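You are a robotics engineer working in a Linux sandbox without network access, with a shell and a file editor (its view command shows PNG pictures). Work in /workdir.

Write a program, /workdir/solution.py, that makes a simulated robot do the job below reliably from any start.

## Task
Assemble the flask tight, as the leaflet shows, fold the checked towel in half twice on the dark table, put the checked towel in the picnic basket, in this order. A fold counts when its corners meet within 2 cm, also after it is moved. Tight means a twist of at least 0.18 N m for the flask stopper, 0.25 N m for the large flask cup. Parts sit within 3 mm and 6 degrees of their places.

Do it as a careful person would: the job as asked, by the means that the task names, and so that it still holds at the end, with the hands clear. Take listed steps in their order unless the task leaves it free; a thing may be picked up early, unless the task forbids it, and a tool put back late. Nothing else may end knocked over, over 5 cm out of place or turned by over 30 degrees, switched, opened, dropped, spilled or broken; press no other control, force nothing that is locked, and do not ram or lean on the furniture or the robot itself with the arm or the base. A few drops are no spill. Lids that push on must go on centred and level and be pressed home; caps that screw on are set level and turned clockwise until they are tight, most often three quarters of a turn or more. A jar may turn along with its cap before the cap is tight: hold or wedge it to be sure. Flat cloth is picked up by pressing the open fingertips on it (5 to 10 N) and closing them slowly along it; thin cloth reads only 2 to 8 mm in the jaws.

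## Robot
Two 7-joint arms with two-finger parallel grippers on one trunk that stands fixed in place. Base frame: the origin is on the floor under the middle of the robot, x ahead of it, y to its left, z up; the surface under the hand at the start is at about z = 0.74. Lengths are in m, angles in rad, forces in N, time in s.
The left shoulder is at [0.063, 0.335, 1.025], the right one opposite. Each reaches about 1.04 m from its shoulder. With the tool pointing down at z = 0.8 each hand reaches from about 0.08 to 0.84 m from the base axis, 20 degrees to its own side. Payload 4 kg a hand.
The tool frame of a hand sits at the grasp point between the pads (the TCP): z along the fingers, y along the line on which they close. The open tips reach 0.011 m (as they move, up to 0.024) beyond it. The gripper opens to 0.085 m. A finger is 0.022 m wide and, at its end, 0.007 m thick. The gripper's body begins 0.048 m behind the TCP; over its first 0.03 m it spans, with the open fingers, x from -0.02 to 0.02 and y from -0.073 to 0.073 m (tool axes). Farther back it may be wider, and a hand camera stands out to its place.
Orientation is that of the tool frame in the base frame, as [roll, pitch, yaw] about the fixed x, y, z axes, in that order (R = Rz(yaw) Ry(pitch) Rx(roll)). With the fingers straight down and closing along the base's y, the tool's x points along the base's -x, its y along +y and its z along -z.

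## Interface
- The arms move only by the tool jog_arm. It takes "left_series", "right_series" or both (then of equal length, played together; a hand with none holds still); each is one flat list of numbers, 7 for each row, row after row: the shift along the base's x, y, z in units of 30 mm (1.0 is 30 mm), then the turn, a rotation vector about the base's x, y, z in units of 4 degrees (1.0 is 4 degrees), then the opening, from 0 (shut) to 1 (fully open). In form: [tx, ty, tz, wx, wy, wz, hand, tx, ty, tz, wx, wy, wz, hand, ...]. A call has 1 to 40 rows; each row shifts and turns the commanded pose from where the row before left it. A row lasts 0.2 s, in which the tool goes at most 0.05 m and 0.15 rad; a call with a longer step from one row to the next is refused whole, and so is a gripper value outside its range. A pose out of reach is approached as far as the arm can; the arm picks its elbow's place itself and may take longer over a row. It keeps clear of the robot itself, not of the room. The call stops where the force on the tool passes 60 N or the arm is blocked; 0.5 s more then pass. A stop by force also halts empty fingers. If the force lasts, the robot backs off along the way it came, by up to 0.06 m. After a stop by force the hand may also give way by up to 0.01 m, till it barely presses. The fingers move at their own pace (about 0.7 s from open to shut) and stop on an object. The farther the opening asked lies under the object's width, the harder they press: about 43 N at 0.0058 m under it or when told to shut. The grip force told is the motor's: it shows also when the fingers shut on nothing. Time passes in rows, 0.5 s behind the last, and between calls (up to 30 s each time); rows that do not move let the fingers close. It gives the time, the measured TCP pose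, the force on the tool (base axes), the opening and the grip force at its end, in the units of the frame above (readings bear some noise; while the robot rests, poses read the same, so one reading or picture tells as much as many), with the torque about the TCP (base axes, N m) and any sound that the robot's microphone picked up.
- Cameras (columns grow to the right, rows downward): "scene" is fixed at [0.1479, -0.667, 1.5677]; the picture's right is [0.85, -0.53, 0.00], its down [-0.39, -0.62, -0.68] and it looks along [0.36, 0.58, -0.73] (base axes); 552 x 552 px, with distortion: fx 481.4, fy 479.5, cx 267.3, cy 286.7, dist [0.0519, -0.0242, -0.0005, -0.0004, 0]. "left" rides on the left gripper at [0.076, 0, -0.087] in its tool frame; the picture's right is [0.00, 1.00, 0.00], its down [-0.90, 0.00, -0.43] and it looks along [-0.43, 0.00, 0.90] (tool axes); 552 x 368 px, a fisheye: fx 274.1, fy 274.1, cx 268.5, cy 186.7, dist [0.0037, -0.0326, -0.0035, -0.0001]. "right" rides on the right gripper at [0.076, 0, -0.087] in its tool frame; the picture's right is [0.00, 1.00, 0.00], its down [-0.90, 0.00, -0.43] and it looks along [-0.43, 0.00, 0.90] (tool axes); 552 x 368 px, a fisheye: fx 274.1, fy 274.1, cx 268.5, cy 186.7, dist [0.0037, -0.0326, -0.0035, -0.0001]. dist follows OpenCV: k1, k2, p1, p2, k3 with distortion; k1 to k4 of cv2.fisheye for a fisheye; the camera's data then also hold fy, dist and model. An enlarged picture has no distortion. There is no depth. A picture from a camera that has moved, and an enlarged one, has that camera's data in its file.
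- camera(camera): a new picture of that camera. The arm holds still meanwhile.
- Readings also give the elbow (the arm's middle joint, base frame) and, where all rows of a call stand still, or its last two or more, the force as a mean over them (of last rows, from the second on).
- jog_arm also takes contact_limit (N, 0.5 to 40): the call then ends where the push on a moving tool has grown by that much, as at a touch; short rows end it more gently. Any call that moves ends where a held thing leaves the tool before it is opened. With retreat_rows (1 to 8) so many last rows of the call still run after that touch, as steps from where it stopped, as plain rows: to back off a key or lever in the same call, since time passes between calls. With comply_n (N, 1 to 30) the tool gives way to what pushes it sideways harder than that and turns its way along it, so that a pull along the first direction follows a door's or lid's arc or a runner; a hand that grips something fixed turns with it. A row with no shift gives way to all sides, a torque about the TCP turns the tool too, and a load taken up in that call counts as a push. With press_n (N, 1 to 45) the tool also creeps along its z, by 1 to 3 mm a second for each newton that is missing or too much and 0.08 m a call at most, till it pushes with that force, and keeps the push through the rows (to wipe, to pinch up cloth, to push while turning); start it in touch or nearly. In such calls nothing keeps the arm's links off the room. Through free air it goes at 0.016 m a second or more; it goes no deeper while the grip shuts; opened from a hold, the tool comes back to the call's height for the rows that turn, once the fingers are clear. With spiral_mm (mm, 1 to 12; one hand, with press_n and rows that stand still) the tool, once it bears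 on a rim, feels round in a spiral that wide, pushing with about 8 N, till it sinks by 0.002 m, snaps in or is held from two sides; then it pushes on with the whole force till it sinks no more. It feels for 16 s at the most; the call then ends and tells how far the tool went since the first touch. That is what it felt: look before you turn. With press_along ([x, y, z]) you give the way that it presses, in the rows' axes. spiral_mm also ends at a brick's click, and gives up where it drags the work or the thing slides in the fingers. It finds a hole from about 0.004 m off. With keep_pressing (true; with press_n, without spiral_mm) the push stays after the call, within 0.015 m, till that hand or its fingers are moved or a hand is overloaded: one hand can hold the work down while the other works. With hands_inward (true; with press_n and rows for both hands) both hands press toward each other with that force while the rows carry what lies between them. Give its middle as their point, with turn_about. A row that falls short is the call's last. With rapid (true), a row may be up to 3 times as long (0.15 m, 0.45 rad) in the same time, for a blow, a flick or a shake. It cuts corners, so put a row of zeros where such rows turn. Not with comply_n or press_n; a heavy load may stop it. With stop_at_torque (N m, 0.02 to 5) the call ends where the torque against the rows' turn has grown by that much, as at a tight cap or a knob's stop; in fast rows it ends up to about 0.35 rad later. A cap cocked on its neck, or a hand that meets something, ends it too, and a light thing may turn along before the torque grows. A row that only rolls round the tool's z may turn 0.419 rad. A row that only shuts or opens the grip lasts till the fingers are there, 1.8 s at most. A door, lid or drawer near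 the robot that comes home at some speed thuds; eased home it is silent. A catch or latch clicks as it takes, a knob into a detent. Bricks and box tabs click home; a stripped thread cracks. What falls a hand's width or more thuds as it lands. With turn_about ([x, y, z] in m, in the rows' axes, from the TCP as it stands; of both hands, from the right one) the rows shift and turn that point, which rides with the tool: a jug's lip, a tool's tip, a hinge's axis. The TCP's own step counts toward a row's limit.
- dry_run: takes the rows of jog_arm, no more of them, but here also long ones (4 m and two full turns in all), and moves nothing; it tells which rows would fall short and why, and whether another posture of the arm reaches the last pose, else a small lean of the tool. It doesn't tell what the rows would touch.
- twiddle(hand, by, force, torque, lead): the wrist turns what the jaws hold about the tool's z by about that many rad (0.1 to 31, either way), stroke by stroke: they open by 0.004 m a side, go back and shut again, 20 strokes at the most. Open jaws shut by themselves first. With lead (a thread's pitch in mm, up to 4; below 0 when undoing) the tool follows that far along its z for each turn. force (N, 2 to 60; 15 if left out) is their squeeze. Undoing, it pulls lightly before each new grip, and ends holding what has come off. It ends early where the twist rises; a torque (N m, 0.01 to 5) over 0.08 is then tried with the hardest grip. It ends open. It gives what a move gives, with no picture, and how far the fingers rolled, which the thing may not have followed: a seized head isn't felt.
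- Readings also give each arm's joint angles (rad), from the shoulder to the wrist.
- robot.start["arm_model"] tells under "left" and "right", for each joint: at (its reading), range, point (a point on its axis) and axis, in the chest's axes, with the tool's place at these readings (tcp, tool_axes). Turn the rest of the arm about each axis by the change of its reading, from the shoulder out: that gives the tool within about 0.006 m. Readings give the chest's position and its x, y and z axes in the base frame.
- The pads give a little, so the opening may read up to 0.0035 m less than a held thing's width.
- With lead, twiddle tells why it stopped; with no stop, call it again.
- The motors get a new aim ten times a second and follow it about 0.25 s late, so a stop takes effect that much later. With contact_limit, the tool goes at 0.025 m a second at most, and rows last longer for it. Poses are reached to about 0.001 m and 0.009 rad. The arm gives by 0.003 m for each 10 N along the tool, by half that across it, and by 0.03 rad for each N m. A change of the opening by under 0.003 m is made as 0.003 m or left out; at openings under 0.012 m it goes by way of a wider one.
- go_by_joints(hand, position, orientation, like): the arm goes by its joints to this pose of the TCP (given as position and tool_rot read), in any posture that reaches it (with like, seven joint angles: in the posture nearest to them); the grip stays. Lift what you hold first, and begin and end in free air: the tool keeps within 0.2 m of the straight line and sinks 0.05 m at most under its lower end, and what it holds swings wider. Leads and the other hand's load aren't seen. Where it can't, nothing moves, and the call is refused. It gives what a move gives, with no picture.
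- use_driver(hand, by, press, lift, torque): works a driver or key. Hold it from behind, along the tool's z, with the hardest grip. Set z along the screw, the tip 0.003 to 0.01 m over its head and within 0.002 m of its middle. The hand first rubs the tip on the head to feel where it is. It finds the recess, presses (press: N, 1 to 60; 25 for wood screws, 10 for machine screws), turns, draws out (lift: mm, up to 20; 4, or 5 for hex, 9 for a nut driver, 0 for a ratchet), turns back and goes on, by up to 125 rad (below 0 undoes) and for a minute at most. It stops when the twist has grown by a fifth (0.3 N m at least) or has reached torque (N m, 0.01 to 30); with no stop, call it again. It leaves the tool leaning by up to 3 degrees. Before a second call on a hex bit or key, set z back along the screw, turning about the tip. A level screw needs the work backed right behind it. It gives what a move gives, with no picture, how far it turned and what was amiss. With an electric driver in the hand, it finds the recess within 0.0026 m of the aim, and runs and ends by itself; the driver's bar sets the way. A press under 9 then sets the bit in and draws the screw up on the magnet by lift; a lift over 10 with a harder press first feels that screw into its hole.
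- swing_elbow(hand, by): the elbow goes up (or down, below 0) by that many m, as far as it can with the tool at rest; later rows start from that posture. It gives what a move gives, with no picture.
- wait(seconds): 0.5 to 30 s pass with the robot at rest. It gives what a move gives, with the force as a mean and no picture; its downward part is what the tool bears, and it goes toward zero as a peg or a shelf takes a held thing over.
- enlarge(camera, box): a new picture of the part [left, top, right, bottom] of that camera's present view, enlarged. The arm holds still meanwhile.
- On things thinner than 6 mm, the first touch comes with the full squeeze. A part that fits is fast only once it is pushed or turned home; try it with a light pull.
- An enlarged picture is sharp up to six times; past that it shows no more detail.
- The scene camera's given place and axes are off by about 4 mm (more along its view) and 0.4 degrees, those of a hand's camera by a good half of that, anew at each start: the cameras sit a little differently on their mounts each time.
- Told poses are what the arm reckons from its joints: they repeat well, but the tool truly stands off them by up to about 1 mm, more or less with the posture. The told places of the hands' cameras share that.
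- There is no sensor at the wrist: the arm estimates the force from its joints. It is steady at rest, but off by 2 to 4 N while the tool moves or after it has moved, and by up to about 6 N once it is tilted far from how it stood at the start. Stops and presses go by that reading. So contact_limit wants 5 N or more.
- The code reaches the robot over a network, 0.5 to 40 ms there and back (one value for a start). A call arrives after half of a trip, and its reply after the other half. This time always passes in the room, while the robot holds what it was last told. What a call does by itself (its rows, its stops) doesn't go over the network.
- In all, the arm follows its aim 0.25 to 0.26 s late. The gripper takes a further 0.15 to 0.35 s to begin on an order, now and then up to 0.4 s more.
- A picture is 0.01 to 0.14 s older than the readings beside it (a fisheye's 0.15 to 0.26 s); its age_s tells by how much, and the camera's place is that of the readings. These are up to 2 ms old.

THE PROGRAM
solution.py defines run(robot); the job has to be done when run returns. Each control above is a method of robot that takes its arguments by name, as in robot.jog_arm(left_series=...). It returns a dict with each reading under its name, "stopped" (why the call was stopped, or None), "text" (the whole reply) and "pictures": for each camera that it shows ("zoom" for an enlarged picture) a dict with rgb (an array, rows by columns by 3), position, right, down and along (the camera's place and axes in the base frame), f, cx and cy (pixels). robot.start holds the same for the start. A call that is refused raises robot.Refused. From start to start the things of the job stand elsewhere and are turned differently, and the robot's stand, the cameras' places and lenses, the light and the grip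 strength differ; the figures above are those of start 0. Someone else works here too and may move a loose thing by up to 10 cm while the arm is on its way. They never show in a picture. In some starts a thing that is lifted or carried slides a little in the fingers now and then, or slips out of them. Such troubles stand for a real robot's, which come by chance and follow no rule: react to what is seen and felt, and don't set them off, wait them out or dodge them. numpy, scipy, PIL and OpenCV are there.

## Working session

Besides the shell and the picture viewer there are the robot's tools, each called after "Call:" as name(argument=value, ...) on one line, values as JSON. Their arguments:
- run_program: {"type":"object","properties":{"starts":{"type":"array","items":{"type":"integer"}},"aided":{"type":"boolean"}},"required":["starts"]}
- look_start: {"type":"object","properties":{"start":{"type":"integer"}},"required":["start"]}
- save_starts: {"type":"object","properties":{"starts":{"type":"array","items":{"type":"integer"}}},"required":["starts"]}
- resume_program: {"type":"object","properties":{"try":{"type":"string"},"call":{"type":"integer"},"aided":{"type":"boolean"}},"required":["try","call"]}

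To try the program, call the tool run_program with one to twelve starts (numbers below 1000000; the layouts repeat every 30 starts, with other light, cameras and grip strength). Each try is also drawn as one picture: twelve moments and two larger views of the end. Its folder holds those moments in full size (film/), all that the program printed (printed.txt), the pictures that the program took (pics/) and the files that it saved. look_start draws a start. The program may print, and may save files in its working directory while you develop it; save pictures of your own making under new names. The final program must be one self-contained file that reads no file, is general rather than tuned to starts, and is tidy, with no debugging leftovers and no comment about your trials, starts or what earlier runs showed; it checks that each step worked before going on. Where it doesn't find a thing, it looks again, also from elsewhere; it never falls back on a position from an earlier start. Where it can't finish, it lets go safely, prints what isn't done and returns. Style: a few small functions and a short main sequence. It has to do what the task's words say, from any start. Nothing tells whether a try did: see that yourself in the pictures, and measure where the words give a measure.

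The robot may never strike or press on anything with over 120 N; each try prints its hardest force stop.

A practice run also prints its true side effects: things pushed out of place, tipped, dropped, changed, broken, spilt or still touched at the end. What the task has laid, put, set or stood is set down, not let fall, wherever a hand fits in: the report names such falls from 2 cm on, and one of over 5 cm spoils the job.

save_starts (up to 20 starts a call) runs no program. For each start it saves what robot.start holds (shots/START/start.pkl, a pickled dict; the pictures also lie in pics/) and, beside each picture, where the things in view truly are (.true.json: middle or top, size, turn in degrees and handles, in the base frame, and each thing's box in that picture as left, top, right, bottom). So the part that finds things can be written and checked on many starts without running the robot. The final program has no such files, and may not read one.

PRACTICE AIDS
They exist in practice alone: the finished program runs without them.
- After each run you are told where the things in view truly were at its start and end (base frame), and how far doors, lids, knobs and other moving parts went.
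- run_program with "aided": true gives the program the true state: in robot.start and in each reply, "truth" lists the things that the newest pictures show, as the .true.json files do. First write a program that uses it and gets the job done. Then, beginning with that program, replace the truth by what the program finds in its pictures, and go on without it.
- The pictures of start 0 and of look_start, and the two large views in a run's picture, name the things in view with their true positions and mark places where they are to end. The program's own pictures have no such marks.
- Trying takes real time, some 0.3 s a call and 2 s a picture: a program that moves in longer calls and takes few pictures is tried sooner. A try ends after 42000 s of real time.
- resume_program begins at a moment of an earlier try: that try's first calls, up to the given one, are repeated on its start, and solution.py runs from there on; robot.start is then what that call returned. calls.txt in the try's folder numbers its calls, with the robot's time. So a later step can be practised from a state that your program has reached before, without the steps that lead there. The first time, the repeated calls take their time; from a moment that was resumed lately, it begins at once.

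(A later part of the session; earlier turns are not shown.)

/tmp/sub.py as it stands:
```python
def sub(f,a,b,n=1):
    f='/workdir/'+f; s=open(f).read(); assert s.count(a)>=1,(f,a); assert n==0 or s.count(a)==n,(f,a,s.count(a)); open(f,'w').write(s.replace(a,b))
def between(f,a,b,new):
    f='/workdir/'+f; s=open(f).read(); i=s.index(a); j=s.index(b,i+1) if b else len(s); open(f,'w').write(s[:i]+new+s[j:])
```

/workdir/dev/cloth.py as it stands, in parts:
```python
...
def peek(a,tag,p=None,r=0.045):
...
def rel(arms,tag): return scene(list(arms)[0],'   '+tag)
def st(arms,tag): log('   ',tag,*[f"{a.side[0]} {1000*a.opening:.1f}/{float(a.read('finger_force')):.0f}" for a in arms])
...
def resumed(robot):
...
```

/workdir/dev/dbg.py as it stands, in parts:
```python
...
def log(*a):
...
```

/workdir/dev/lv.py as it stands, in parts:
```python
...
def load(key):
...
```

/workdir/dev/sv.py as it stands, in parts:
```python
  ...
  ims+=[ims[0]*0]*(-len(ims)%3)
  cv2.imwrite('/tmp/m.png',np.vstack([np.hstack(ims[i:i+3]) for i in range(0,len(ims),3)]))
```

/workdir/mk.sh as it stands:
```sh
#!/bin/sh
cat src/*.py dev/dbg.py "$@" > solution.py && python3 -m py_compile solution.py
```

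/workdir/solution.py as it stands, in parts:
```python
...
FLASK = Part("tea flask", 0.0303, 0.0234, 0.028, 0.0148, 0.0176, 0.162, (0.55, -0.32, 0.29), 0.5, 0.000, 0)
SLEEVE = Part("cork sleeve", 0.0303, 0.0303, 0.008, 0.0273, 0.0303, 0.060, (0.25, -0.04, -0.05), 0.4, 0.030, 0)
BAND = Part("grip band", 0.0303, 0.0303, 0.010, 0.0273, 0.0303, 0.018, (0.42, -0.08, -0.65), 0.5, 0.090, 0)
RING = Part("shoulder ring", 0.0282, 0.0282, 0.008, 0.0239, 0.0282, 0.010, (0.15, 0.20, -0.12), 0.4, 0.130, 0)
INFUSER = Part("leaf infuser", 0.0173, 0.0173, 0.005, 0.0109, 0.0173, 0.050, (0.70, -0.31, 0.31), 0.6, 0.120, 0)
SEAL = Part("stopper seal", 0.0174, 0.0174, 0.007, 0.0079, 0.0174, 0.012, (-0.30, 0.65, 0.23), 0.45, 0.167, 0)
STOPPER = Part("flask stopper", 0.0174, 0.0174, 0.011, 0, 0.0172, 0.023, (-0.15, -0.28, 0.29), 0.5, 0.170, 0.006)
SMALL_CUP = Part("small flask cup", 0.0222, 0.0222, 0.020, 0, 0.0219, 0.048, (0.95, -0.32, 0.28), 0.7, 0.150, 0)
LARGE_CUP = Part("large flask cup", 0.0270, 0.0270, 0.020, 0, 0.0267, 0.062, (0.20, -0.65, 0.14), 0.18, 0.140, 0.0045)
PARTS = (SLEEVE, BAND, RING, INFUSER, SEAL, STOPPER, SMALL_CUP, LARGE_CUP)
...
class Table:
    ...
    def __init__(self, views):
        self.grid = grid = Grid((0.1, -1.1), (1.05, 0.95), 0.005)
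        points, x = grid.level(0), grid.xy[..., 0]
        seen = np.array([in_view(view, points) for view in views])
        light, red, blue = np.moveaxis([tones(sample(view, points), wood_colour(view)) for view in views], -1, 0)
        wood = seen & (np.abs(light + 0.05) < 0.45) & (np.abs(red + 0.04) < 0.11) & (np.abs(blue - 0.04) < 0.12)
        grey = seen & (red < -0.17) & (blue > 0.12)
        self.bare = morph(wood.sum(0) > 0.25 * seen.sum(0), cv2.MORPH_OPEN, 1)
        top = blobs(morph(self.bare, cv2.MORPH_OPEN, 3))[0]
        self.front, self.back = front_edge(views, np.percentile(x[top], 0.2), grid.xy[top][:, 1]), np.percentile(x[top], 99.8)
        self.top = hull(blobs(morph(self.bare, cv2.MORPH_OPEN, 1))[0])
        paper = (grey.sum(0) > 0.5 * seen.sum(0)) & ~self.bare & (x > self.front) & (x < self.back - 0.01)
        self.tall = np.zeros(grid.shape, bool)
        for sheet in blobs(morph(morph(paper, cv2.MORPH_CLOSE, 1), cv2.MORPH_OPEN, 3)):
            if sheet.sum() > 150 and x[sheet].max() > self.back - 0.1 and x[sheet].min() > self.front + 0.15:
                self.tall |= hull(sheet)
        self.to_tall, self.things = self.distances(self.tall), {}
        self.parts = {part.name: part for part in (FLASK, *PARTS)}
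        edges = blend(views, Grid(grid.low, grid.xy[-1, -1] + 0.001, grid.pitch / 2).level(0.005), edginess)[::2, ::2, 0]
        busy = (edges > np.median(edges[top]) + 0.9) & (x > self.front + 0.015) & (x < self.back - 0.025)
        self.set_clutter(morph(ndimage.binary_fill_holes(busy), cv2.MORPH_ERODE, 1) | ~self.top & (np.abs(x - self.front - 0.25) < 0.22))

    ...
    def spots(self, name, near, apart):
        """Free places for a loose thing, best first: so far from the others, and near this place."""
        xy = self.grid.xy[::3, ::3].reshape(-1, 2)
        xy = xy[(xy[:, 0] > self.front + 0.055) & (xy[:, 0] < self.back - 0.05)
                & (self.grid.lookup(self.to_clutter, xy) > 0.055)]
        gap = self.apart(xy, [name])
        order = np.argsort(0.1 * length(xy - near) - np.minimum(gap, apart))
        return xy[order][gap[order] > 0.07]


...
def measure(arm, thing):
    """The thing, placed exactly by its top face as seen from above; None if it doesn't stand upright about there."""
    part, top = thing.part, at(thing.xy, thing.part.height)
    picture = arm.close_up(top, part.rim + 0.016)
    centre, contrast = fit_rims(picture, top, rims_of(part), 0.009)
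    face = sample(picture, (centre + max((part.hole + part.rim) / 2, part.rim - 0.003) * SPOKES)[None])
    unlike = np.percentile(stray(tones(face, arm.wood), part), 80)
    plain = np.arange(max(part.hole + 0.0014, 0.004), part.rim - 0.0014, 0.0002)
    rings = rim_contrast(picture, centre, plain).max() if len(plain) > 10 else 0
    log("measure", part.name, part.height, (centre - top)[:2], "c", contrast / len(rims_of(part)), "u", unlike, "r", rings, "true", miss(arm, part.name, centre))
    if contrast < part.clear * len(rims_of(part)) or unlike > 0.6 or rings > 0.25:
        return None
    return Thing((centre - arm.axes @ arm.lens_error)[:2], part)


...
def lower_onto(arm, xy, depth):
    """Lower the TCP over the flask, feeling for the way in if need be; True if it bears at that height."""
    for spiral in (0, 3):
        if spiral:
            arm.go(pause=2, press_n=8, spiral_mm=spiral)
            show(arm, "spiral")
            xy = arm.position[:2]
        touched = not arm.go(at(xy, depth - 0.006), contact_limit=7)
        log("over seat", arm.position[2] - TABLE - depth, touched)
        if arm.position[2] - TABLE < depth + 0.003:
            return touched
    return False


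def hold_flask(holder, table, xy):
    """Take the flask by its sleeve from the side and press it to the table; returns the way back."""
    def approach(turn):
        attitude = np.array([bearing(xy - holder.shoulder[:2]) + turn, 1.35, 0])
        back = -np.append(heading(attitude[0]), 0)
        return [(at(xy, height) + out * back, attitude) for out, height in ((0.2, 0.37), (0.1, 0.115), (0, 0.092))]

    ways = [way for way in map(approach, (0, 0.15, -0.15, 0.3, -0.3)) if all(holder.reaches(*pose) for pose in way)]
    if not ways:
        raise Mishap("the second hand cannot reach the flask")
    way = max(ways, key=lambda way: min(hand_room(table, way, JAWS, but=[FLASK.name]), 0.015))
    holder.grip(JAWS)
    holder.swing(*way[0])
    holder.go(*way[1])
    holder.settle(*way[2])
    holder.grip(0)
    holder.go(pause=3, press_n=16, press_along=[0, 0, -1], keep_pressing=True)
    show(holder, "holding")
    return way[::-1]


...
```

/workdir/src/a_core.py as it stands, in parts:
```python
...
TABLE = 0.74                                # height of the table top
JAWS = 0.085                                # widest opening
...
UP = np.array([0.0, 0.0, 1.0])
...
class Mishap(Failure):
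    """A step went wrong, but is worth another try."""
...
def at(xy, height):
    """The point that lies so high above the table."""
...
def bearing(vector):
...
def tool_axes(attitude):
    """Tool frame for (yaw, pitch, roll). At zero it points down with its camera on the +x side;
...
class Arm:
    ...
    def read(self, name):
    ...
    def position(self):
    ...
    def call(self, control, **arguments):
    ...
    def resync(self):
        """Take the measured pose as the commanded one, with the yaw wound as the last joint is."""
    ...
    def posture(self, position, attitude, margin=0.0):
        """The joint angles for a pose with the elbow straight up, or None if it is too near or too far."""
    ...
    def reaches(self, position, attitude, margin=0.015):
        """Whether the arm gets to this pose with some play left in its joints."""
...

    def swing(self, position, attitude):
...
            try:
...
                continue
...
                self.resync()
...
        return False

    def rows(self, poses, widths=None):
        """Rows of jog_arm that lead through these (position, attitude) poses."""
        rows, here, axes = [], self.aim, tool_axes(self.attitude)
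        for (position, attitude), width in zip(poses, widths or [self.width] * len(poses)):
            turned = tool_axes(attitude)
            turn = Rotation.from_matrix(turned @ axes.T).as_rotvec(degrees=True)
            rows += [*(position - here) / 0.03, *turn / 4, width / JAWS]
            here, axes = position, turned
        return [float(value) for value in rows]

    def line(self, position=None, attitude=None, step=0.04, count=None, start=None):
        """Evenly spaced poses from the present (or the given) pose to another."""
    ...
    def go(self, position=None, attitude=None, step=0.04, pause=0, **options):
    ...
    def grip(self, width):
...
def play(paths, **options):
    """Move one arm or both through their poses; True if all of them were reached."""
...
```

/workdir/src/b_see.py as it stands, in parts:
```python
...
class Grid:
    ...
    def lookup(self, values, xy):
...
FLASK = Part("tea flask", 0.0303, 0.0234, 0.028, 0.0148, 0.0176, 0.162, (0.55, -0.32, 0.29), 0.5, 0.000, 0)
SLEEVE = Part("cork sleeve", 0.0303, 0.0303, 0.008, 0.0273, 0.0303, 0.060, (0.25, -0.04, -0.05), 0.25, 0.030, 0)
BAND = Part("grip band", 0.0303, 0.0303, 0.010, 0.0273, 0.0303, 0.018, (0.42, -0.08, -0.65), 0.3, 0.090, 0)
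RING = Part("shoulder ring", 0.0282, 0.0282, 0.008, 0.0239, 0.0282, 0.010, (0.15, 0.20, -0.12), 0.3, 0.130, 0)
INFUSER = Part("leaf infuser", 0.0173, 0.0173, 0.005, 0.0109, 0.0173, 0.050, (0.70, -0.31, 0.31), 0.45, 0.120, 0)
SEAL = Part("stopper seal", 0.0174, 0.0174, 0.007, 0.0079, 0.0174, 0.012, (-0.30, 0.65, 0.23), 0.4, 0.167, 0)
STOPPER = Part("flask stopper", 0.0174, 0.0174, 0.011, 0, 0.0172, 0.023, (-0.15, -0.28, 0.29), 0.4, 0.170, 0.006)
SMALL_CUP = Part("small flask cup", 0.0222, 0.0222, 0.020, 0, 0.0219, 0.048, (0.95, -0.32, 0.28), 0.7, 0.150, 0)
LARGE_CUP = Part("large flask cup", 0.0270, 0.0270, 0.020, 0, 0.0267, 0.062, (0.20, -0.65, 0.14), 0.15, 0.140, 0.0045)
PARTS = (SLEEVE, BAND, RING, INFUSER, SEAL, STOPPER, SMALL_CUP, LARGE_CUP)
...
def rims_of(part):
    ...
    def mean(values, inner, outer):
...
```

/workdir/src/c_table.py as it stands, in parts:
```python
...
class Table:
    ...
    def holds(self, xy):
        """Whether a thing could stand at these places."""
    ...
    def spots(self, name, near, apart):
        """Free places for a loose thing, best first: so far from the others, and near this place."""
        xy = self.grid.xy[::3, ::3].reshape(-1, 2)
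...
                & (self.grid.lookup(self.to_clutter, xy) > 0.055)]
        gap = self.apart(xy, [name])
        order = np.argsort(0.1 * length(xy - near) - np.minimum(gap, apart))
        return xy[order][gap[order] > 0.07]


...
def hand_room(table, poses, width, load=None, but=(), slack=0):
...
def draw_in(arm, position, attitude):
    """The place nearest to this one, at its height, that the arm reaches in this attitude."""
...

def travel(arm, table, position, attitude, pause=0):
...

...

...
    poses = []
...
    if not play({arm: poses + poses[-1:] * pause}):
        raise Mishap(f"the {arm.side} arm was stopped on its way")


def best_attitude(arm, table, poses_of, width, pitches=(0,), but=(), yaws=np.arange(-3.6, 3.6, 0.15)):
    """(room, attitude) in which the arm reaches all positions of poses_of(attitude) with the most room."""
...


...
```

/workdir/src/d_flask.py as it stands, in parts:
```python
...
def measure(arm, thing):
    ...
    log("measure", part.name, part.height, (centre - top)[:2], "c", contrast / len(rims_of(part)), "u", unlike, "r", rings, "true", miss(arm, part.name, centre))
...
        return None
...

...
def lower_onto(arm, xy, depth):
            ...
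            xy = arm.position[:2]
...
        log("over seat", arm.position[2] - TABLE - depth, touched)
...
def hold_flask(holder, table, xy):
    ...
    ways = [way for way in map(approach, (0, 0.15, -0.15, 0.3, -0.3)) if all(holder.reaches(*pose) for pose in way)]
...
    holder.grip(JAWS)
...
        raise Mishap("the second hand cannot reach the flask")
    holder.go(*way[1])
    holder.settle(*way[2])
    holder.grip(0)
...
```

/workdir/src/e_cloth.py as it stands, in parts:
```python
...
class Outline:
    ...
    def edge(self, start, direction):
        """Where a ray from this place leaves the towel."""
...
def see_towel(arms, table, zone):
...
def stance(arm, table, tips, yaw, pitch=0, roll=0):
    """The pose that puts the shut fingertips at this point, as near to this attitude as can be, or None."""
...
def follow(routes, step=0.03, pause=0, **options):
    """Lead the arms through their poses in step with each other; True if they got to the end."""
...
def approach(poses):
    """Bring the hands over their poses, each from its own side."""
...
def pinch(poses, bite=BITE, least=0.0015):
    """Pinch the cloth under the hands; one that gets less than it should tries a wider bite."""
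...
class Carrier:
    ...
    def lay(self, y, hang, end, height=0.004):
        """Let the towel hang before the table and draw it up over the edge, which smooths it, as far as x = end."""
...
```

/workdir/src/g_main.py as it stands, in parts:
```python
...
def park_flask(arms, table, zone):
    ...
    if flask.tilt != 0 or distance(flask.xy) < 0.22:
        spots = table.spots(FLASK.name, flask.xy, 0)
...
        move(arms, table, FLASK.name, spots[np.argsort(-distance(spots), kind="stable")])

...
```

```bash
cd /workdir && python3 - <<'EOF'
exec(open('/workdir/dev/sub.py').read())
c='src/c_table.py'; d='src/d_flask.py'; b='src/b_see.py'; a='src/a_core.py'
sub(c," | ~self.top & (np.abs(x - self.front - 0.25) < 0.22))",")")
sub(c,'''        xy = xy[(xy[:, 0] > self.front + 0.055) & (xy[:, 0] < self.back - 0.05)
                & (self.grid.lookup(self.to_clutter, xy) > 0.055)]''','''        xy = xy[(xy[:, 0] > self.front + 0.07) & (xy[:, 0] < self.back - 0.05) & self.holds(xy - [0, 0.1])
                & (self.grid.lookup(self.to_clutter, xy) > 0.055)]''')
between(c,"def travel(","def best_attitude",'''def travel(arm, table, position, attitude, pause=0):
    """Go up, across and down to a pose, clear of everything on the way; a load is kept as low as that allows."""
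    def clear_height(place, held):
        def merit(height):
            pose = draw_in(arm, at(place, height), held), held
            return min(hand_room(table, [pose], arm.width, arm.load, slack=0.05 if arm.load else 0.1), 0.02)

        return max(np.arange(floor, max(floor + 0.01, 0.5), 0.02), key=lambda height: merit(height) - 0.001 * height)

    ends = arm.aim[2] - TABLE, position[2] - TABLE
    floor = max(min(ends), 0.05 + arm.load.hang) if arm.load else max(ends)
    across = [(arm.aim, arm.attitude)] + arm.line([*position[:2], arm.aim[2]], attitude, 0.035)
    heights = ndimage.maximum_filter1d([clear_height(*pose) for pose in across], 3 if arm.load else 999)
    route = [(draw_in(arm, at(place, height), held), held) for (place, held), height in zip(across, heights)]
    poses = []
    for pose in route + [(position, attitude)]:
        poses += arm.line(*pose, step=0.036 if arm.load else 0.045, start=poses[-1] if poses else None)
    if not play({arm: poses + poses[-1:] * pause}):
        raise Mishap(f"the {arm.side} arm was stopped on its way")


''')
between(a,"    def swing(","    def rows(",'''    def swing(self, position, attitude):
        """Go by the joints to a pose in free air, or just above it, ending with the elbow up; True if that worked."""
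        for goal in (position + rise * UP for rise in (0, 0.02, 0.04) if self.reaches(position + rise * UP, attitude, 0)):
            try:
                reply = self.call("go_by_joints", hand=self.side, position=goal.tolist(), like=self.posture(goal, attitude).tolist(),
                                  orientation=Rotation.from_matrix(tool_axes(attitude)).as_euler("xyz").tolist())
            except self.robot.Refused:
                log("swing refused", goal, attitude)
                continue
            self.aim, self.attitude = goal, np.array(attitude)
            if reply["stopped"]:
                self.resync()
            return not reply["stopped"]
        return False

''')
sub(d,'''    if not ways:
        raise Mishap("the second hand cannot reach the flask")
    way = max(ways, key=lambda way: min(hand_room(table, way, JAWS, but=[FLASK.name]), 0.015))
    holder.grip(JAWS)
    holder.swing(*way[0])
    holder.go(*way[1])
''','''    ways.sort(key=lambda way: -min(hand_room(table, way, JAWS, but=[FLASK.name]), 0.015))
    holder.grip(JAWS)
    way = next((way for way in ways if holder.swing(*way[0])), None)
    if way is None:
        raise Mishap("the second hand cannot reach the flask")
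    holder.go(*way[1])
''')
sub(d,"touched = not arm.go(at(xy, depth - 0.006), contact_limit=7)","touched = not arm.go(at(xy, depth - 0.012), pause=1, contact_limit=7)")
sub(d,"if contrast < part.clear * len(rims_of(part)) or unlike > 0.6 or rings > 0.25:","if contrast < part.clear * len(rims_of(part)) or unlike > 0.65 or rings > 0.36 and thing.tilt != 0:")
sub(b,"(0.25, -0.04, -0.05), 0.4,","(0.25, -0.04, -0.05), 0.25,")
sub(b,"(0.42, -0.08, -0.65), 0.5,","(0.42, -0.08, -0.65), 0.3,")
sub(b,"(0.15, 0.20, -0.12), 0.4,","(0.15, 0.20, -0.12), 0.3,")
sub(b,"(-0.30, 0.65, 0.23), 0.45,","(-0.30, 0.65, 0.23), 0.4,")
sub(b,"(-0.15, -0.28, 0.29), 0.5,","(-0.15, -0.28, 0.29), 0.4,")
sub(b,"(0.20, -0.65, 0.14), 0.18,","(0.20, -0.65, 0.14), 0.15,")
sub(b,"(0.70, -0.31, 0.31), 0.6,","(0.70, -0.31, 0.31), 0.45,")
sub('src/g_main.py',"        spots = table.spots(FLASK.name, flask.xy, 0)\n","        spots = table.spots(FLASK.name, flask.xy, 0)\n        spots = spots[spots[:, 1] > zone.y]\n")
EOF
python3 dev/brief.py 058 | cut -c1-900
```

```text
0: <MISHAP the fingers missed the grip band> <MISHAP the shoulder ring did not go on> [0:.22] 1.5,2.9 2.1 T403 [1:.46] 2.9,2.5 T154 [2:.56] 10.4,2.9 T268 [3:.75] <!! 870.4 ['stopped in row 13 (left hand): the held thing left the tool> 1.5,2.5 1.5 1.5 1.5 <MISHAP the fingers did not get the towel> [4:.75] 1.5,2.5 1.5 1.5 1.5 <MISHAP the fingers did not get the towel> [5:.76] 1.5,2.5 1.5 1.5 1.5 <MISHAP the fingers did not get the towel> [6:.76] 1.5,2.1 1.5 2.9 T321 [7:.79] 2.5,2.1 T307 [8:.71] 3.6,2.5 T357 [9:.79] 4.0,1.5 2.5 T355 [10:.77] 3.6,2.5 T357 [11:.8] 4.7,2.1 T353 <FAILED the towel would not lie flat>
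1: [0:.27] 2.4,2.4 T435 [1:.55] <!! 731.8 ['stopped in row 3 (right hand): the held thing left the tool> 2.4,0.0 0.0 <!! 747.2 ['stopped in row 12 (right hand): the held thing left the too> 0.0 1.6 T220 [2:.68] <!! 810.9 ['stopped in row 1 (left hand): the held thing left the tool;> 0.0,3.2 0.0 0.0 0.0 <MISHAP the fingers did not get the towel> [3:.64] 2.4,3.5 T214 [4:.64] 0.0,2.4 3.2 T199 [5:.57] 2.4,2.4 T356 [6:.72] 1.9,2.4 T413 [7:.99] 2.4,2.7 T401 [8:.89] 2.4,2.4 [9:.51] GAP 436[7,6,430,435] 3.2 C12.4/42 C12.4/42 C10.0/42 [10:.31] GAP 134[105,103,33,30] <!! 1191.9 ['stopped in row 18 (right hand): the force on the tool pass> S40.0/1 <!! 1193.0 ['stopped in row 4 (right hand): the held thing left the too> GAP 137[105,104,37,32]
7: [0:.22] 2.9,2.9 T393 [1:.44] 2.9,2.3 T209 [2:.63] 5.6,3.2 T258 [3:.71] 2.3,3.2 T448 [4:.42] 2.3,0.0 0.8 3.2 T233 [5:.53] 2.3,0.0 <!! 934.1 ['stopped in row 3 (right hand): the held thing left the tool> 0.0 2.0 T255 [6:.79] 0.0,2.3 <!! 1038.4 ['stopped in row 3 (left hand): the held thing left the tool> 0.0 1.6 T296 [7:.84] 2.3,2.9 T407 [8:.88] 2.3,2.3 [9:.5] GAP 440[13,5,438,430] 4.8 C3.6/34 [10:.31] GAP 112[25,25,90,88] S6.4/10 GAP 85[40,13,54,72]
9: <MISHAP the flask stopper did not go on> <FAILED it found no way there; nothing moved>
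11: <!! 460.4 ['stopped in row 5 (left hand): the held thing left the tool;> <MISHAP the left arm was stopped on its way> <!! 486.0 ['stopped in row 5 (left hand): the held thing left the tool;> <MISHAP the left arm was stopped on its way> <!! 522.3 ['stopped in row 26 (left hand): the held thing left the tool> <MISHAP the left arm was stopped on its way> [0:.25] 2.4,6.9 T442 [1:.49] 2.4,9.3 T324 [2:.78] 2.4,4.8 T365 [3:.92] 2.4,9.6 T370 [4:.92] 2.4,4.8 T363 [5:.92] 2.4,3.9 T372 [6:.91] 2.4,4.8 T365 [7:.92] 2.4,4.5 T375 [8:.91] 2.4,4.8 T364 [9:.93] 2.4,4.8 T374 [10:.91] 2.4,5.1 T365 [11:.93] 2.4,4.5 T373 <FAILED the towel would not lie flat>
13: <MISHAP the cork sleeve did not go on> [0:.27] 2.4,4.1 T317 [1:.43] 2.9,2.4 T400 [2:.51] 2.9,1.9 T511 <MISHAP the towel did not follow both hands> [3:.42] 2.9,3.1 T382 [4:.81] 2.4,3.6 T389 [5:.75] 2.4,2.9 T387 [6:.86] 1.7,2.4 T382 [7:.99] 2.9,2.9 T414 [8:.91] 2.4,2.9 T416 [9:.89] 2.4,2.4 [10:.51] GAP 436[6,11,433,434] 3.6 C1.9/30 [11:.3] GAP 98[97,50,50,10] <!! 1230.3 ['stopped in row 26 (right hand): the arm was blocked (hand > S22.3/16 GAP 185[185,43,170,15]
14: <MISHAP the leaf infuser did not go on> [0:.26] 3.5,2.4 T276 [1:.51] 4.9,2.4 T204 [2:.63] 2.4,2.1 T256 [3:.7] 2.4,2.8 T297 [4:.72] <!! 1209.7 ['stopped in row 12 (right hand): the held thing left the to> 9.1,2.8 T362 [5:.8] 10.9,3.8 T352 [6:.78] 10.5,10.9 T349 [7:.81] 10.9,5.3 T354 [8:.82] 11.5,3.5 T358 [9:.81] 10.9,5.3 T360 [10:.81] 10.9,4.6 T363 [11:.81] 11.5,4.9 T359 <FAILED the towel would not lie flat>
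20: <MISHAP the cork sleeve slid in the fingers> <MISHAP the fingers missed the grip band> <!! 262.9 ['stopped in row 3 (left hand): it sank and bears again, or i> <!! 311.1 ['stopped in row 17 (left hand): the held thing left the tool> <MISHAP the left arm was stopped on its way> [0:.26] 3.6,2.9 T383 [1:.46] 2.3,1.6 T386 [2:.87] 2.3,2.3 [3:.5] GAP 437[8,6,437,431] 3.9 C0.0/18 <FAILED the towel did not follow both hands>
21: <!! 205.2 ['stopped in row 3 (right hand): it sank and bears again, or > [0:.27] 0.0,1.9 1.5 1.5 1.9 T323 [1:.45] 2.3,3.0 T412 [2:.41] 2.3,2.3 T499 [3:.51] 2.3,2.7 T319 [4:.92] 2.3,2.7 T399 [5:.89] 2.3,2.3 [6:.52] GAP 438[8,6,437,432] 3.0 3.4 C4.2/39 C3.4/40 [7:.3] GAP 83[8,20,72,75] S7.6/22 GAP 95[8,71,56,95]
23: [0:.24] 3.6,2.4 T350 [1:.45] 2.4,2.4 T374 [2:.59] 1.6,3.2 T325 [3:.65] 5.6,2.4 T247 [4:.64] 2.4,2.8 T337 [5:.7] 7.2,11.2 T224 [6:.62] 5.6,2.8 T236 [7:.64] 1.6,2.4 T269 [8:.65] 3.2,3.6 T254 [9:.63] 2.8,2.8 T275 [10:.62] 11.6,8.4 T241 [11:.65] 4.0,3.2 T329 <FAILED the towel would not lie flat>
25: [0:.25] 2.0,2.8 T388 [1:.67] <!! 693.0 ['stopped in row 1 (left hand): the held thing left the tool;> 3.6,2.4 T278 [2:.7] 2.4,2.4 T411 [3:.97] 2.4,2.4 [4:.51] GAP 434[5,6,430,434] 4.0 C2.4/24 [5:.31] GAP 116[58,103,60,15] S4.4/24 GAP 263[44,230,263,4]
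29: <MISHAP the shoulder ring did not go on> <!! 532.7 ['stopped in row 19 (left hand): the held thing left the tool> <MISHAP the left arm was stopped on its way> <FAILED the small flask cup is nowhere to be seen>
```

```bash
cd /workdir && cat > dev/sheet.py <<'EOF'
import sys,cv2,numpy as np,glob
# usage: sheet.py RUN start:sights ...   e.g. 058 0:3,4,10
ims=[]
for a in sys.argv[2:]:
    s,ks=a.split(':')
    for k in ks.split(','):
        im=cv2.imread(glob.glob(f'/workdir/runs/{sys.argv[1]}*_start{s}/sight{k}.png')[0]); o=np.zeros((220,300,3),np.uint8); o[:im.shape[0],:im.shape[1]]=im; cv2.putText(o,f'{s}:{k}',(2,12),0,0.45,(255,255,0),1); ims.append(o)
ims+=[ims[0]*0]*(-len(ims)%4)
cv2.imwrite('/tmp/m.png',np.vstack([np.hstack(ims[i:i+4]) for i in range(0,len(ims),4)]))
EOF
python3 dev/sheet.py 058 0:3,6,9,11 11:1,2,3,4 14:3,4,5,8 23:2,4,7,11 7:2,3,4,5
```

```text
(no output)
```

View /tmp/m.png

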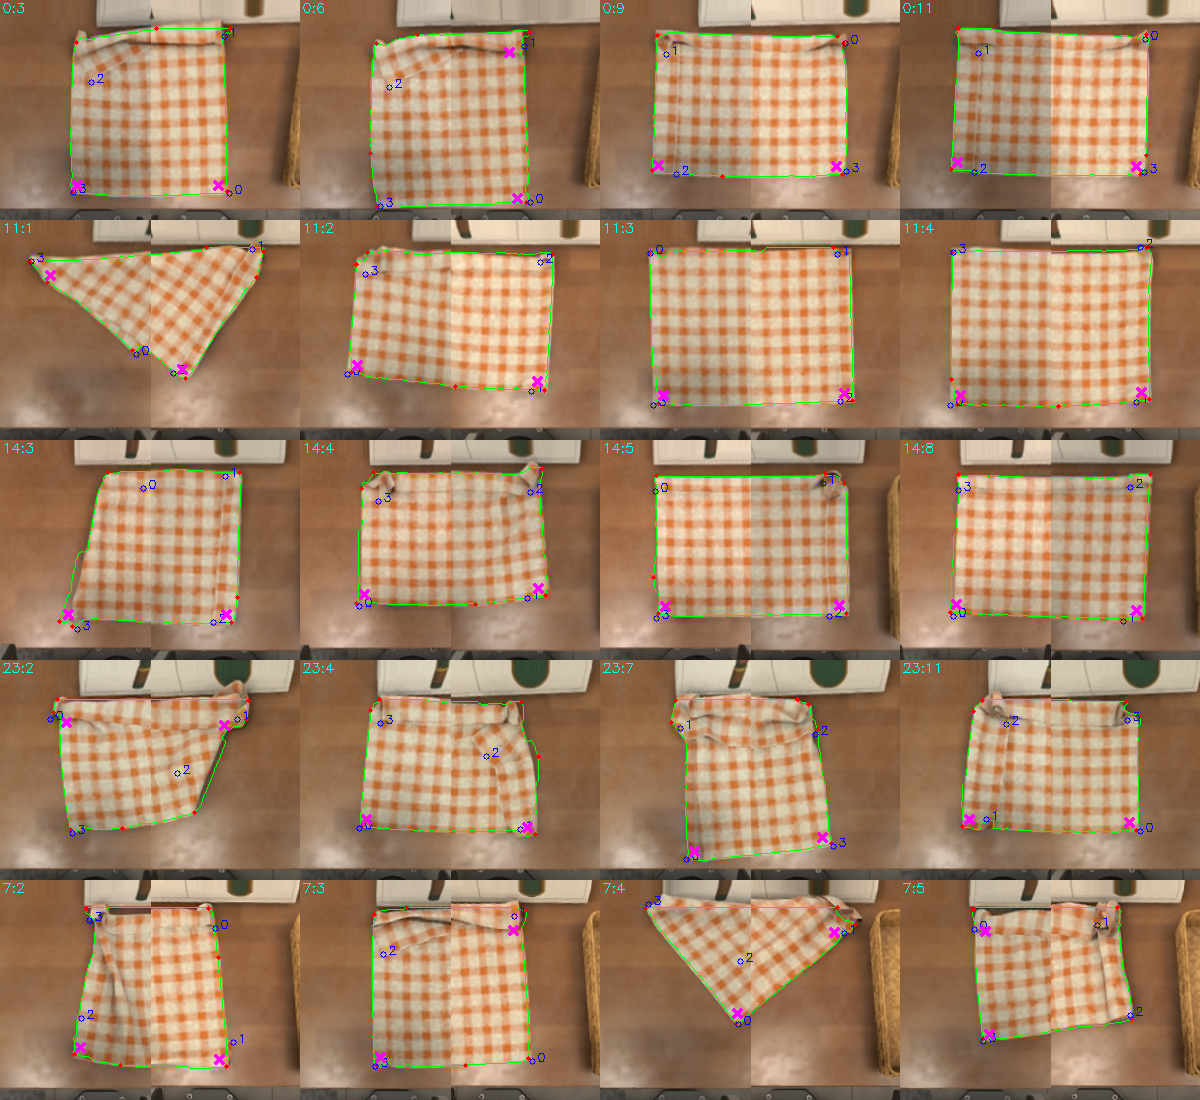

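```bash
cd /workdir && python3 - <<'EOF'
import cv2,numpy as np,glob
rows=[]
for s,k in ((7,10),(21,7),(13,11),(25,5)):
    p=cv2.imread(f'runs/058_start{s}/peek.png'); t=[p[i:i+300,j:j+300] for i in range(0,p.shape[0],300) for j in range(0,1200,300)]; t=[x for x in t if x.any()]
    o=np.zeros((300,300,3),np.uint8); im=cv2.imread(f'runs/058_start{s}/sight{k}.png'); o[:im.shape[0]]=im
    rows.append(np.hstack([t[0],t[-2],o,t[-1]]))
cv2.imwrite('/tmp/m.png',np.vstack(rows))
EOF
for s in 7 21; do grep -A14 "SIGHT $([ $s = 7 ] && echo 9 || echo 6) " runs/058_start$s/log.txt | sed 's/array//g; s/np.float64//g' | cut -c1-200; done
```

```text
SIGHT 9 size [168. 440.] area 0.510 miss [8, 8] t 1148.5 real 3690 [[444,237,1],[445,-201,2],[440,-203,3],[439,227,7]] open 0.5 
RESULT t 1148.5 real 3691 [[444,237,1],[445,-201,2],[440,-203,3],[439,227,7]] open 0.5 
   max gap xy 440 xyz 440 pairs [13, 5, 438, 430]
    lifted 46 l 4.8/4
   astride t 1176.0 real 3799 [[483,189,1],[489,-161,2],[485,-163,4],[476,179,8]] open 0.4 
     centre [0.5553 0.0209] [1.    0.005] [([ 0.005, -0.1  , -0.   ]), ([ 0.005,  0.5  , -0.   ])]
    clamped l 4.4/4 r 3.6/34
   turned t 1183.0 real 3848 [[546,-45,46],[537,-3,1],[527,-17,1],[532,-76,71]] open 0.07 
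    hang l 3.2/34 r 3.2/34
     F [([-1.7, -1.2,  0. ]), ([-0.1, -0.4, -0.2])] 0.1197
   before edge t 1185.7 real 3868 [[341,-52,55],[304,4,0],[321,-17,7],[325,-81,80]] open 0.06 
     [([ 1.5632, -0.1   , -0.    ]), ([ 1.5632,  0.33  , -0.    ])] [([0.3199, 0.0778, 0.9692]), ([ 0.3217, -0.0427,  0.9734])]
elbow reset right [ 0.147  0.515 -0.365  1.133  0.173  1.517 -0.475]
SIGHT 10 size [245. 205.] area 0.300 miss [9, 37] t 1202.2 real 3924 [[430,-66,1],[381,9,10],[392,-12,1],[453,-76,2]] open 0.31 
RESULT t 1202.2 real 3925 [[430,-66,1],[381,9,10],[392,-12,1],[453,-76,2]] open 0.31 
SIGHT 6 size [160. 440.] area 0.502 miss [3, 4] t 1035.7 real 3243 [[421,42,1],[422,-395,1],[419,-396,6],[416,36,2]] open 0.52 
RESULT t 1035.7 real 3244 [[421,42,1],[422,-395,1],[419,-396,6],[416,36,2]] open 0.52 
   max gap xy 438 xyz 438 pairs [8, 6, 437, 432]
    lifted 46 l 3.0/40
    lifted 51 l 3.4/30
   astride t 1062.0 real 3375 [[464,-2,1],[464,-342,1],[462,-343,5],[458,-7,2]] open 0.37 
     centre [ 0.538 -0.175] [1. 0.] [([ 0. , -0. , -0.1]), ([ 0. ,  0.4, -0.1])]
    clamped l 3.4/30 r 4.2/39
    clamped l 3.4/31 r 3.4/40
   turned t 1072.3 real 3469 [[493,-197,10],[491,-256,41],[533,-269,49],[495,-213,21]] open 0.08 
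    hang l 3.4/30 r 3.4/40
     F [([ 1.1, -2.1,  1.2]), ([-2. ,  2.5,  0.2])] 0.1175
   before edge t 1076.0 real 3502 [[256,-200,20],[257,-261,52],[307,-266,58],[258,-215,31]] open 0.08 
     [([ 1.5556, -0.1   , -0.    ]), ([ 1.5556,  0.33  , -0.    ])] [([ 0.2782, -0.1144,  0.9652]), ([ 0.2805, -0.2337,  0.9776])]
elbow reset left [ 0.489  0.627 -0.356  0.962  0.208  1.592 -0.773]
```

View /tmp/m.png

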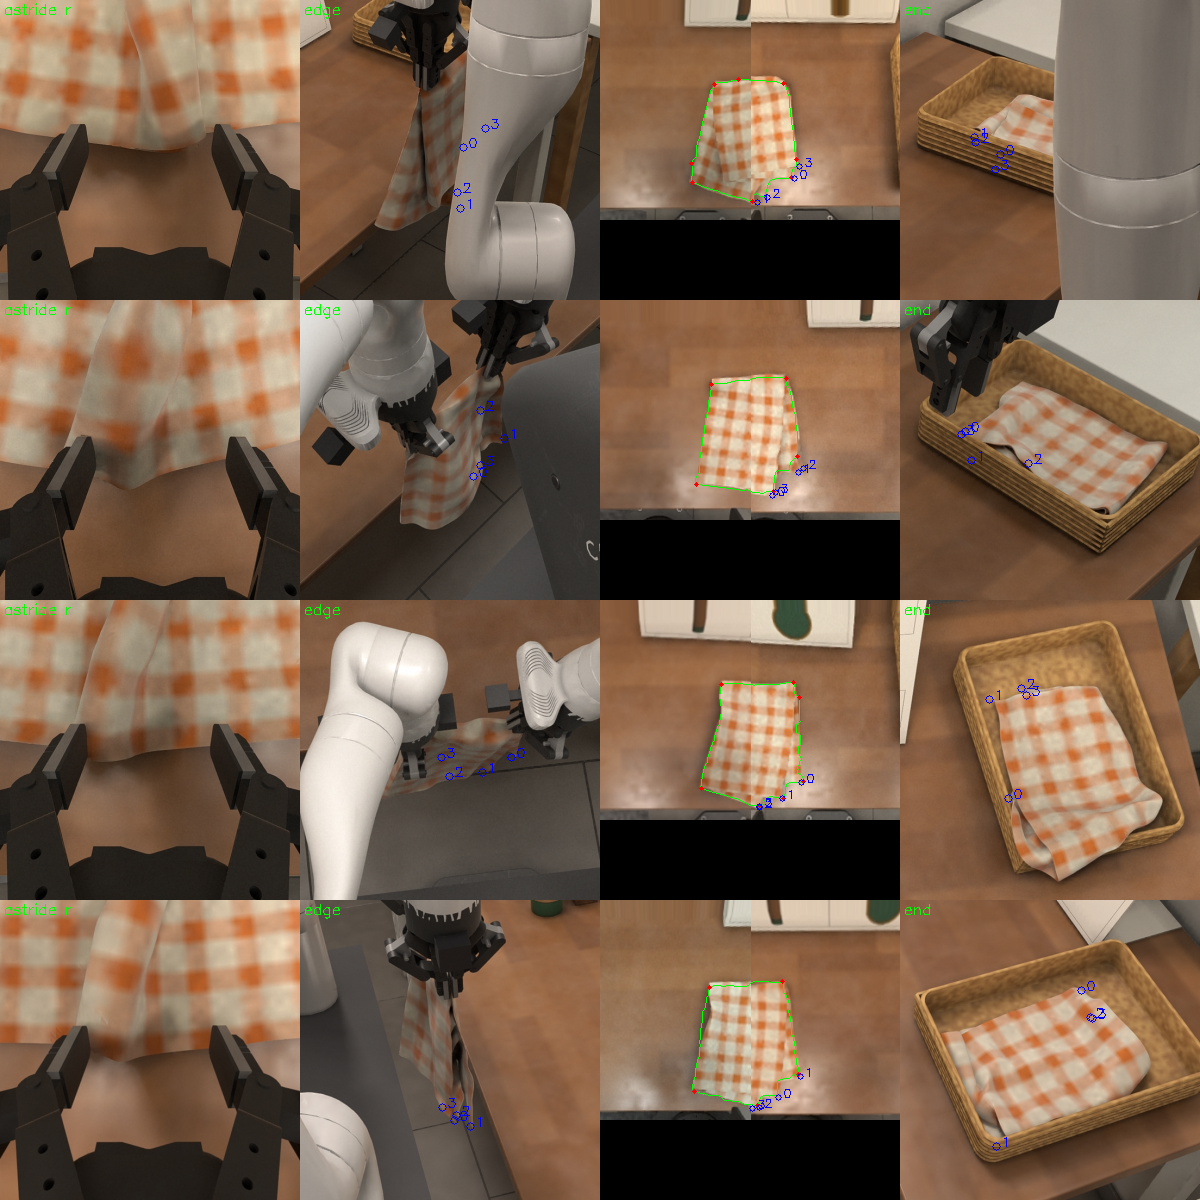

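```bash
cd /workdir
cp src/f_towel.py dev/old_f_058.py; cp src/e_cloth.py dev/old_e_058.py
for s in 1 3 5 10 13 16 17 18 21 22 28 29; do echo -n "$s: "; grep -E "prelude done" runs/054_start$s/log.txt | cut -c1-24 | tr '\n' ' '; grep -m1 -A1 RESULT runs/054_start$s/log.txt | tr '\n' ' ' | sed 's/\[\[.*\]\]//' | cut -c1-120; echo; done; sed -n 150,160p runs/054_start3/calls.txt | tr '\n' ';'
cat > dev/x19.py <<'EOF'
def eye(arm,p,tag,r=0.08):
    peek(arm,tag,p,r)
def run(robot):
    arms,s,table,zone=resumed(robot); L,R=arms
    o=see_towel(arms,table,zone); ahead,yaw=o.ahead,bearing(o.ahead)
    middle=np.mean([o.edge(o.centre+0.04*ahead,end) for end in (o.left,-o.left)],0)
    fold,hems=o.edge(middle,ahead)-0.014*ahead,o.edge(middle,-ahead)
    log('centre',middle,fold,hems)
    att=np.array([-1.2,0.75,0]); spot=at(middle-0.02*ahead,0.01)
    L.go(at(middle+[-0.12,0.2],0.13),att)
    poses={R:stance(R,table,at(fold,0),yaw)}; approach(poses); pinch(poses,0.046,0.003); eye(L,spot,'pinched',0.11); rel(arms,'pinched')
    places=np.linspace(fold,hems+0.016*ahead,4)
    for a,b in zip(places,places[1:]):
        follow({R:[stance(R,table,at(a,0.03),yaw),stance(R,table,at(a,0.008),yaw)]},step=0.015)
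        R.grip(0.04); R.go(*stance(R,table,at(b,0.005),yaw),step=0.015,pause=1); eye(L,spot,'astride',0.11)
        R.grip(0); st([R],'clamped'); rel(arms,'clamped')
    R.go(*stance(R,table,at(b,0.02),yaw)); eye(L,spot,'held',0.11)
EOF
./mk.sh dev/layouts.py dev/cloth.py dev/x19.py && echo ok
```

```text
1: prelude done 164.9 197 { 
3: prelude done 145.9 166 { RESULT t 330.0 real 887  open 0.51     max gap xy 439 xyz 439 pairs [3, 5, 437, 439] 

5: prelude done 175.8 200 { RESULT t 542.2 real 1630  open 0.51     max gap xy 438 xyz 438 pairs [12, 10, 435, 431] 

10: prelude done 122.1 138 { 
13: prelude done 175.8 204 { RESULT t 369.7 real 1010  open 0.52     max gap xy 440 xyz 440 pairs [10, 5, 438, 431] 

16: prelude done 221.3 228 { 
17: prelude done 171.8 196 { 
18: prelude done 216.7 239 { 
21: prelude done 178.5 200 { 
22: prelude done 149.9 220 { RESULT t 533.8 real 2063  open 0.51     max gap xy 438 xyz 438 pairs [2, 7, 436, 437] 

28: prelude done 195.1 220 { 
29: prelude done 179.0 191 { 
150 322.9 s jog_arm;151 327.6 s jog_arm;152 327.7 s camera;153 327.7 s camera;154 330.0 s jog_arm;155 330.0 s camera;156 330.1 s camera;157 330.6 s camera;158 334.2 s jog_arm;ok
```

Call:
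resume_program(try="054_start3", call=157, aided=true)

```text
start 3: the program ran to its end; ended at 407 s after 42 calls; force stops 0; side effects: picnic towel is still touched; picture: runs/059_start3/film.png
truly, at the start (base frame, m): tea flask middle [0.535, 0.273, 0.821], turned 65.0 degrees; cork sleeve middle [0.649, 0.305, 0.77], turned -178.0 degrees; grip band middle [0.628, 0.193, 0.749], turned 81.0 degrees; shoulder ring middle [0.503, 0.511, 0.745], turned -120.0 degrees; leaf infuser middle [0.59, 0.445, 0.765], turned 166.0 degrees; stopper seal middle [0.469, 0.398, 0.746], turned 34.0 degrees; small flask cup middle [0.37, 0.303, 0.764], turned 58.0 degrees; flask stopper middle [0.521, 0.116, 0.751], turned 111.0 degrees; large flask cup middle [0.665, 0.379, 0.771], turned -89.0 degrees; checked towel middle [0.439, -0.036, 0.764], its own corners [[0.468, 0.02, 0.741], [0.533, -0.089, 0.752], [0.464, -0.063, 0.797], [0.417, 0.072, 0.741]], 24% lying open; dark table top [0.53, 0.46, 0.74], turned -90.0 degrees; picnic basket top [0.468, -0.342, 0.745], turned -86.0 degrees; flask leaflet middle [0.714, -0.074, 0.883], turned -90.0 degrees; picnic basket middle [0.468, -0.342, 0.767], turned -86.0 degrees
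truly, at the end (base frame, m): tea flask middle [0.72, 0.5, 0.821], turned -157.0 degrees; cork sleeve middle [0.75, 0.412, 0.77], turned 0.0 degrees; grip band middle [0.739, 0.27, 0.749], turned -142.0 degrees; shoulder ring middle [0.503, 0.511, 0.745], turned -120.0 degrees; leaf infuser middle [0.59, 0.445, 0.765], turned 166.0 degrees; stopper seal middle [0.44, 0.619, 0.746], turned -135.0 degrees; small flask cup middle [0.741, 0.34, 0.764], turned -161.0 degrees; flask stopper middle [0.641, 0.538, 0.752], turned -120.0 degrees; large flask cup middle [0.665, 0.379, 0.771], turned -89.0 degrees; checked towel middle [0.367, 0.056, 0.746], its own corners [[0.331, 0.255, 0.741], [0.36, -0.144, 0.741], [0.352, -0.136, 0.742], [0.332, 0.256, 0.742]], 42% lying open; dark table top [0.53, 0.46, 0.74], turned -90.0 degrees; picnic basket top [0.468, -0.342, 0.745], turned -86.0 degrees; flask leaflet middle [0.714, -0.074, 0.883], turned -90.0 degrees; picnic basket middle [0.468, -0.342, 0.767], turned -86.0 degrees; yellow vented lid middle [0.365, 0.64, 0.75], turned -90.0 degrees; red airlock middle [0.58, 0.593, 0.778], turned -90.0 degrees
```

```bash
cd /workdir; cat runs/059_start3/log.txt | sed 's/np.float64//g; s/array//g' | cut -c1-170
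```

```text
elbow reset left [-1.998 -0.576 -1.62   1.492 -0.574  1.607  0.342]
elbow reset right [-1.906 -0.642 -1.66   1.391 -0.641  1.658  0.155]
SIGHT 0 size [160. 436.] area 0.501 miss [7, 5] t 349.1 real 759 [[344,258,1],[347,-179,1],[342,-179,1],[345,260,3]] open 0.51 
centre [0.462 0.043] [0.485 0.043] [0.343 0.043]
    lifted 46 r 5.2/8
   pinched t 377.3 real 914 [[359,253,1],[365,-169,1],[360,-170,1],[361,254,3]] open 0.48 
    clamped r 7.3/14
   clamped t 386.8 real 965 [[353,256,1],[367,-167,1],[364,-167,2],[354,257,3]] open 0.47 
    clamped r 3.9/9
   clamped t 396.4 real 1018 [[343,256,1],[369,-158,1],[365,-153,2],[344,257,2]] open 0.45 
    clamped r 3.9/9
   clamped t 406.1 real 1077 [[330,257,1],[360,-144,1],[352,-136,2],[332,258,2]] open 0.42 
```

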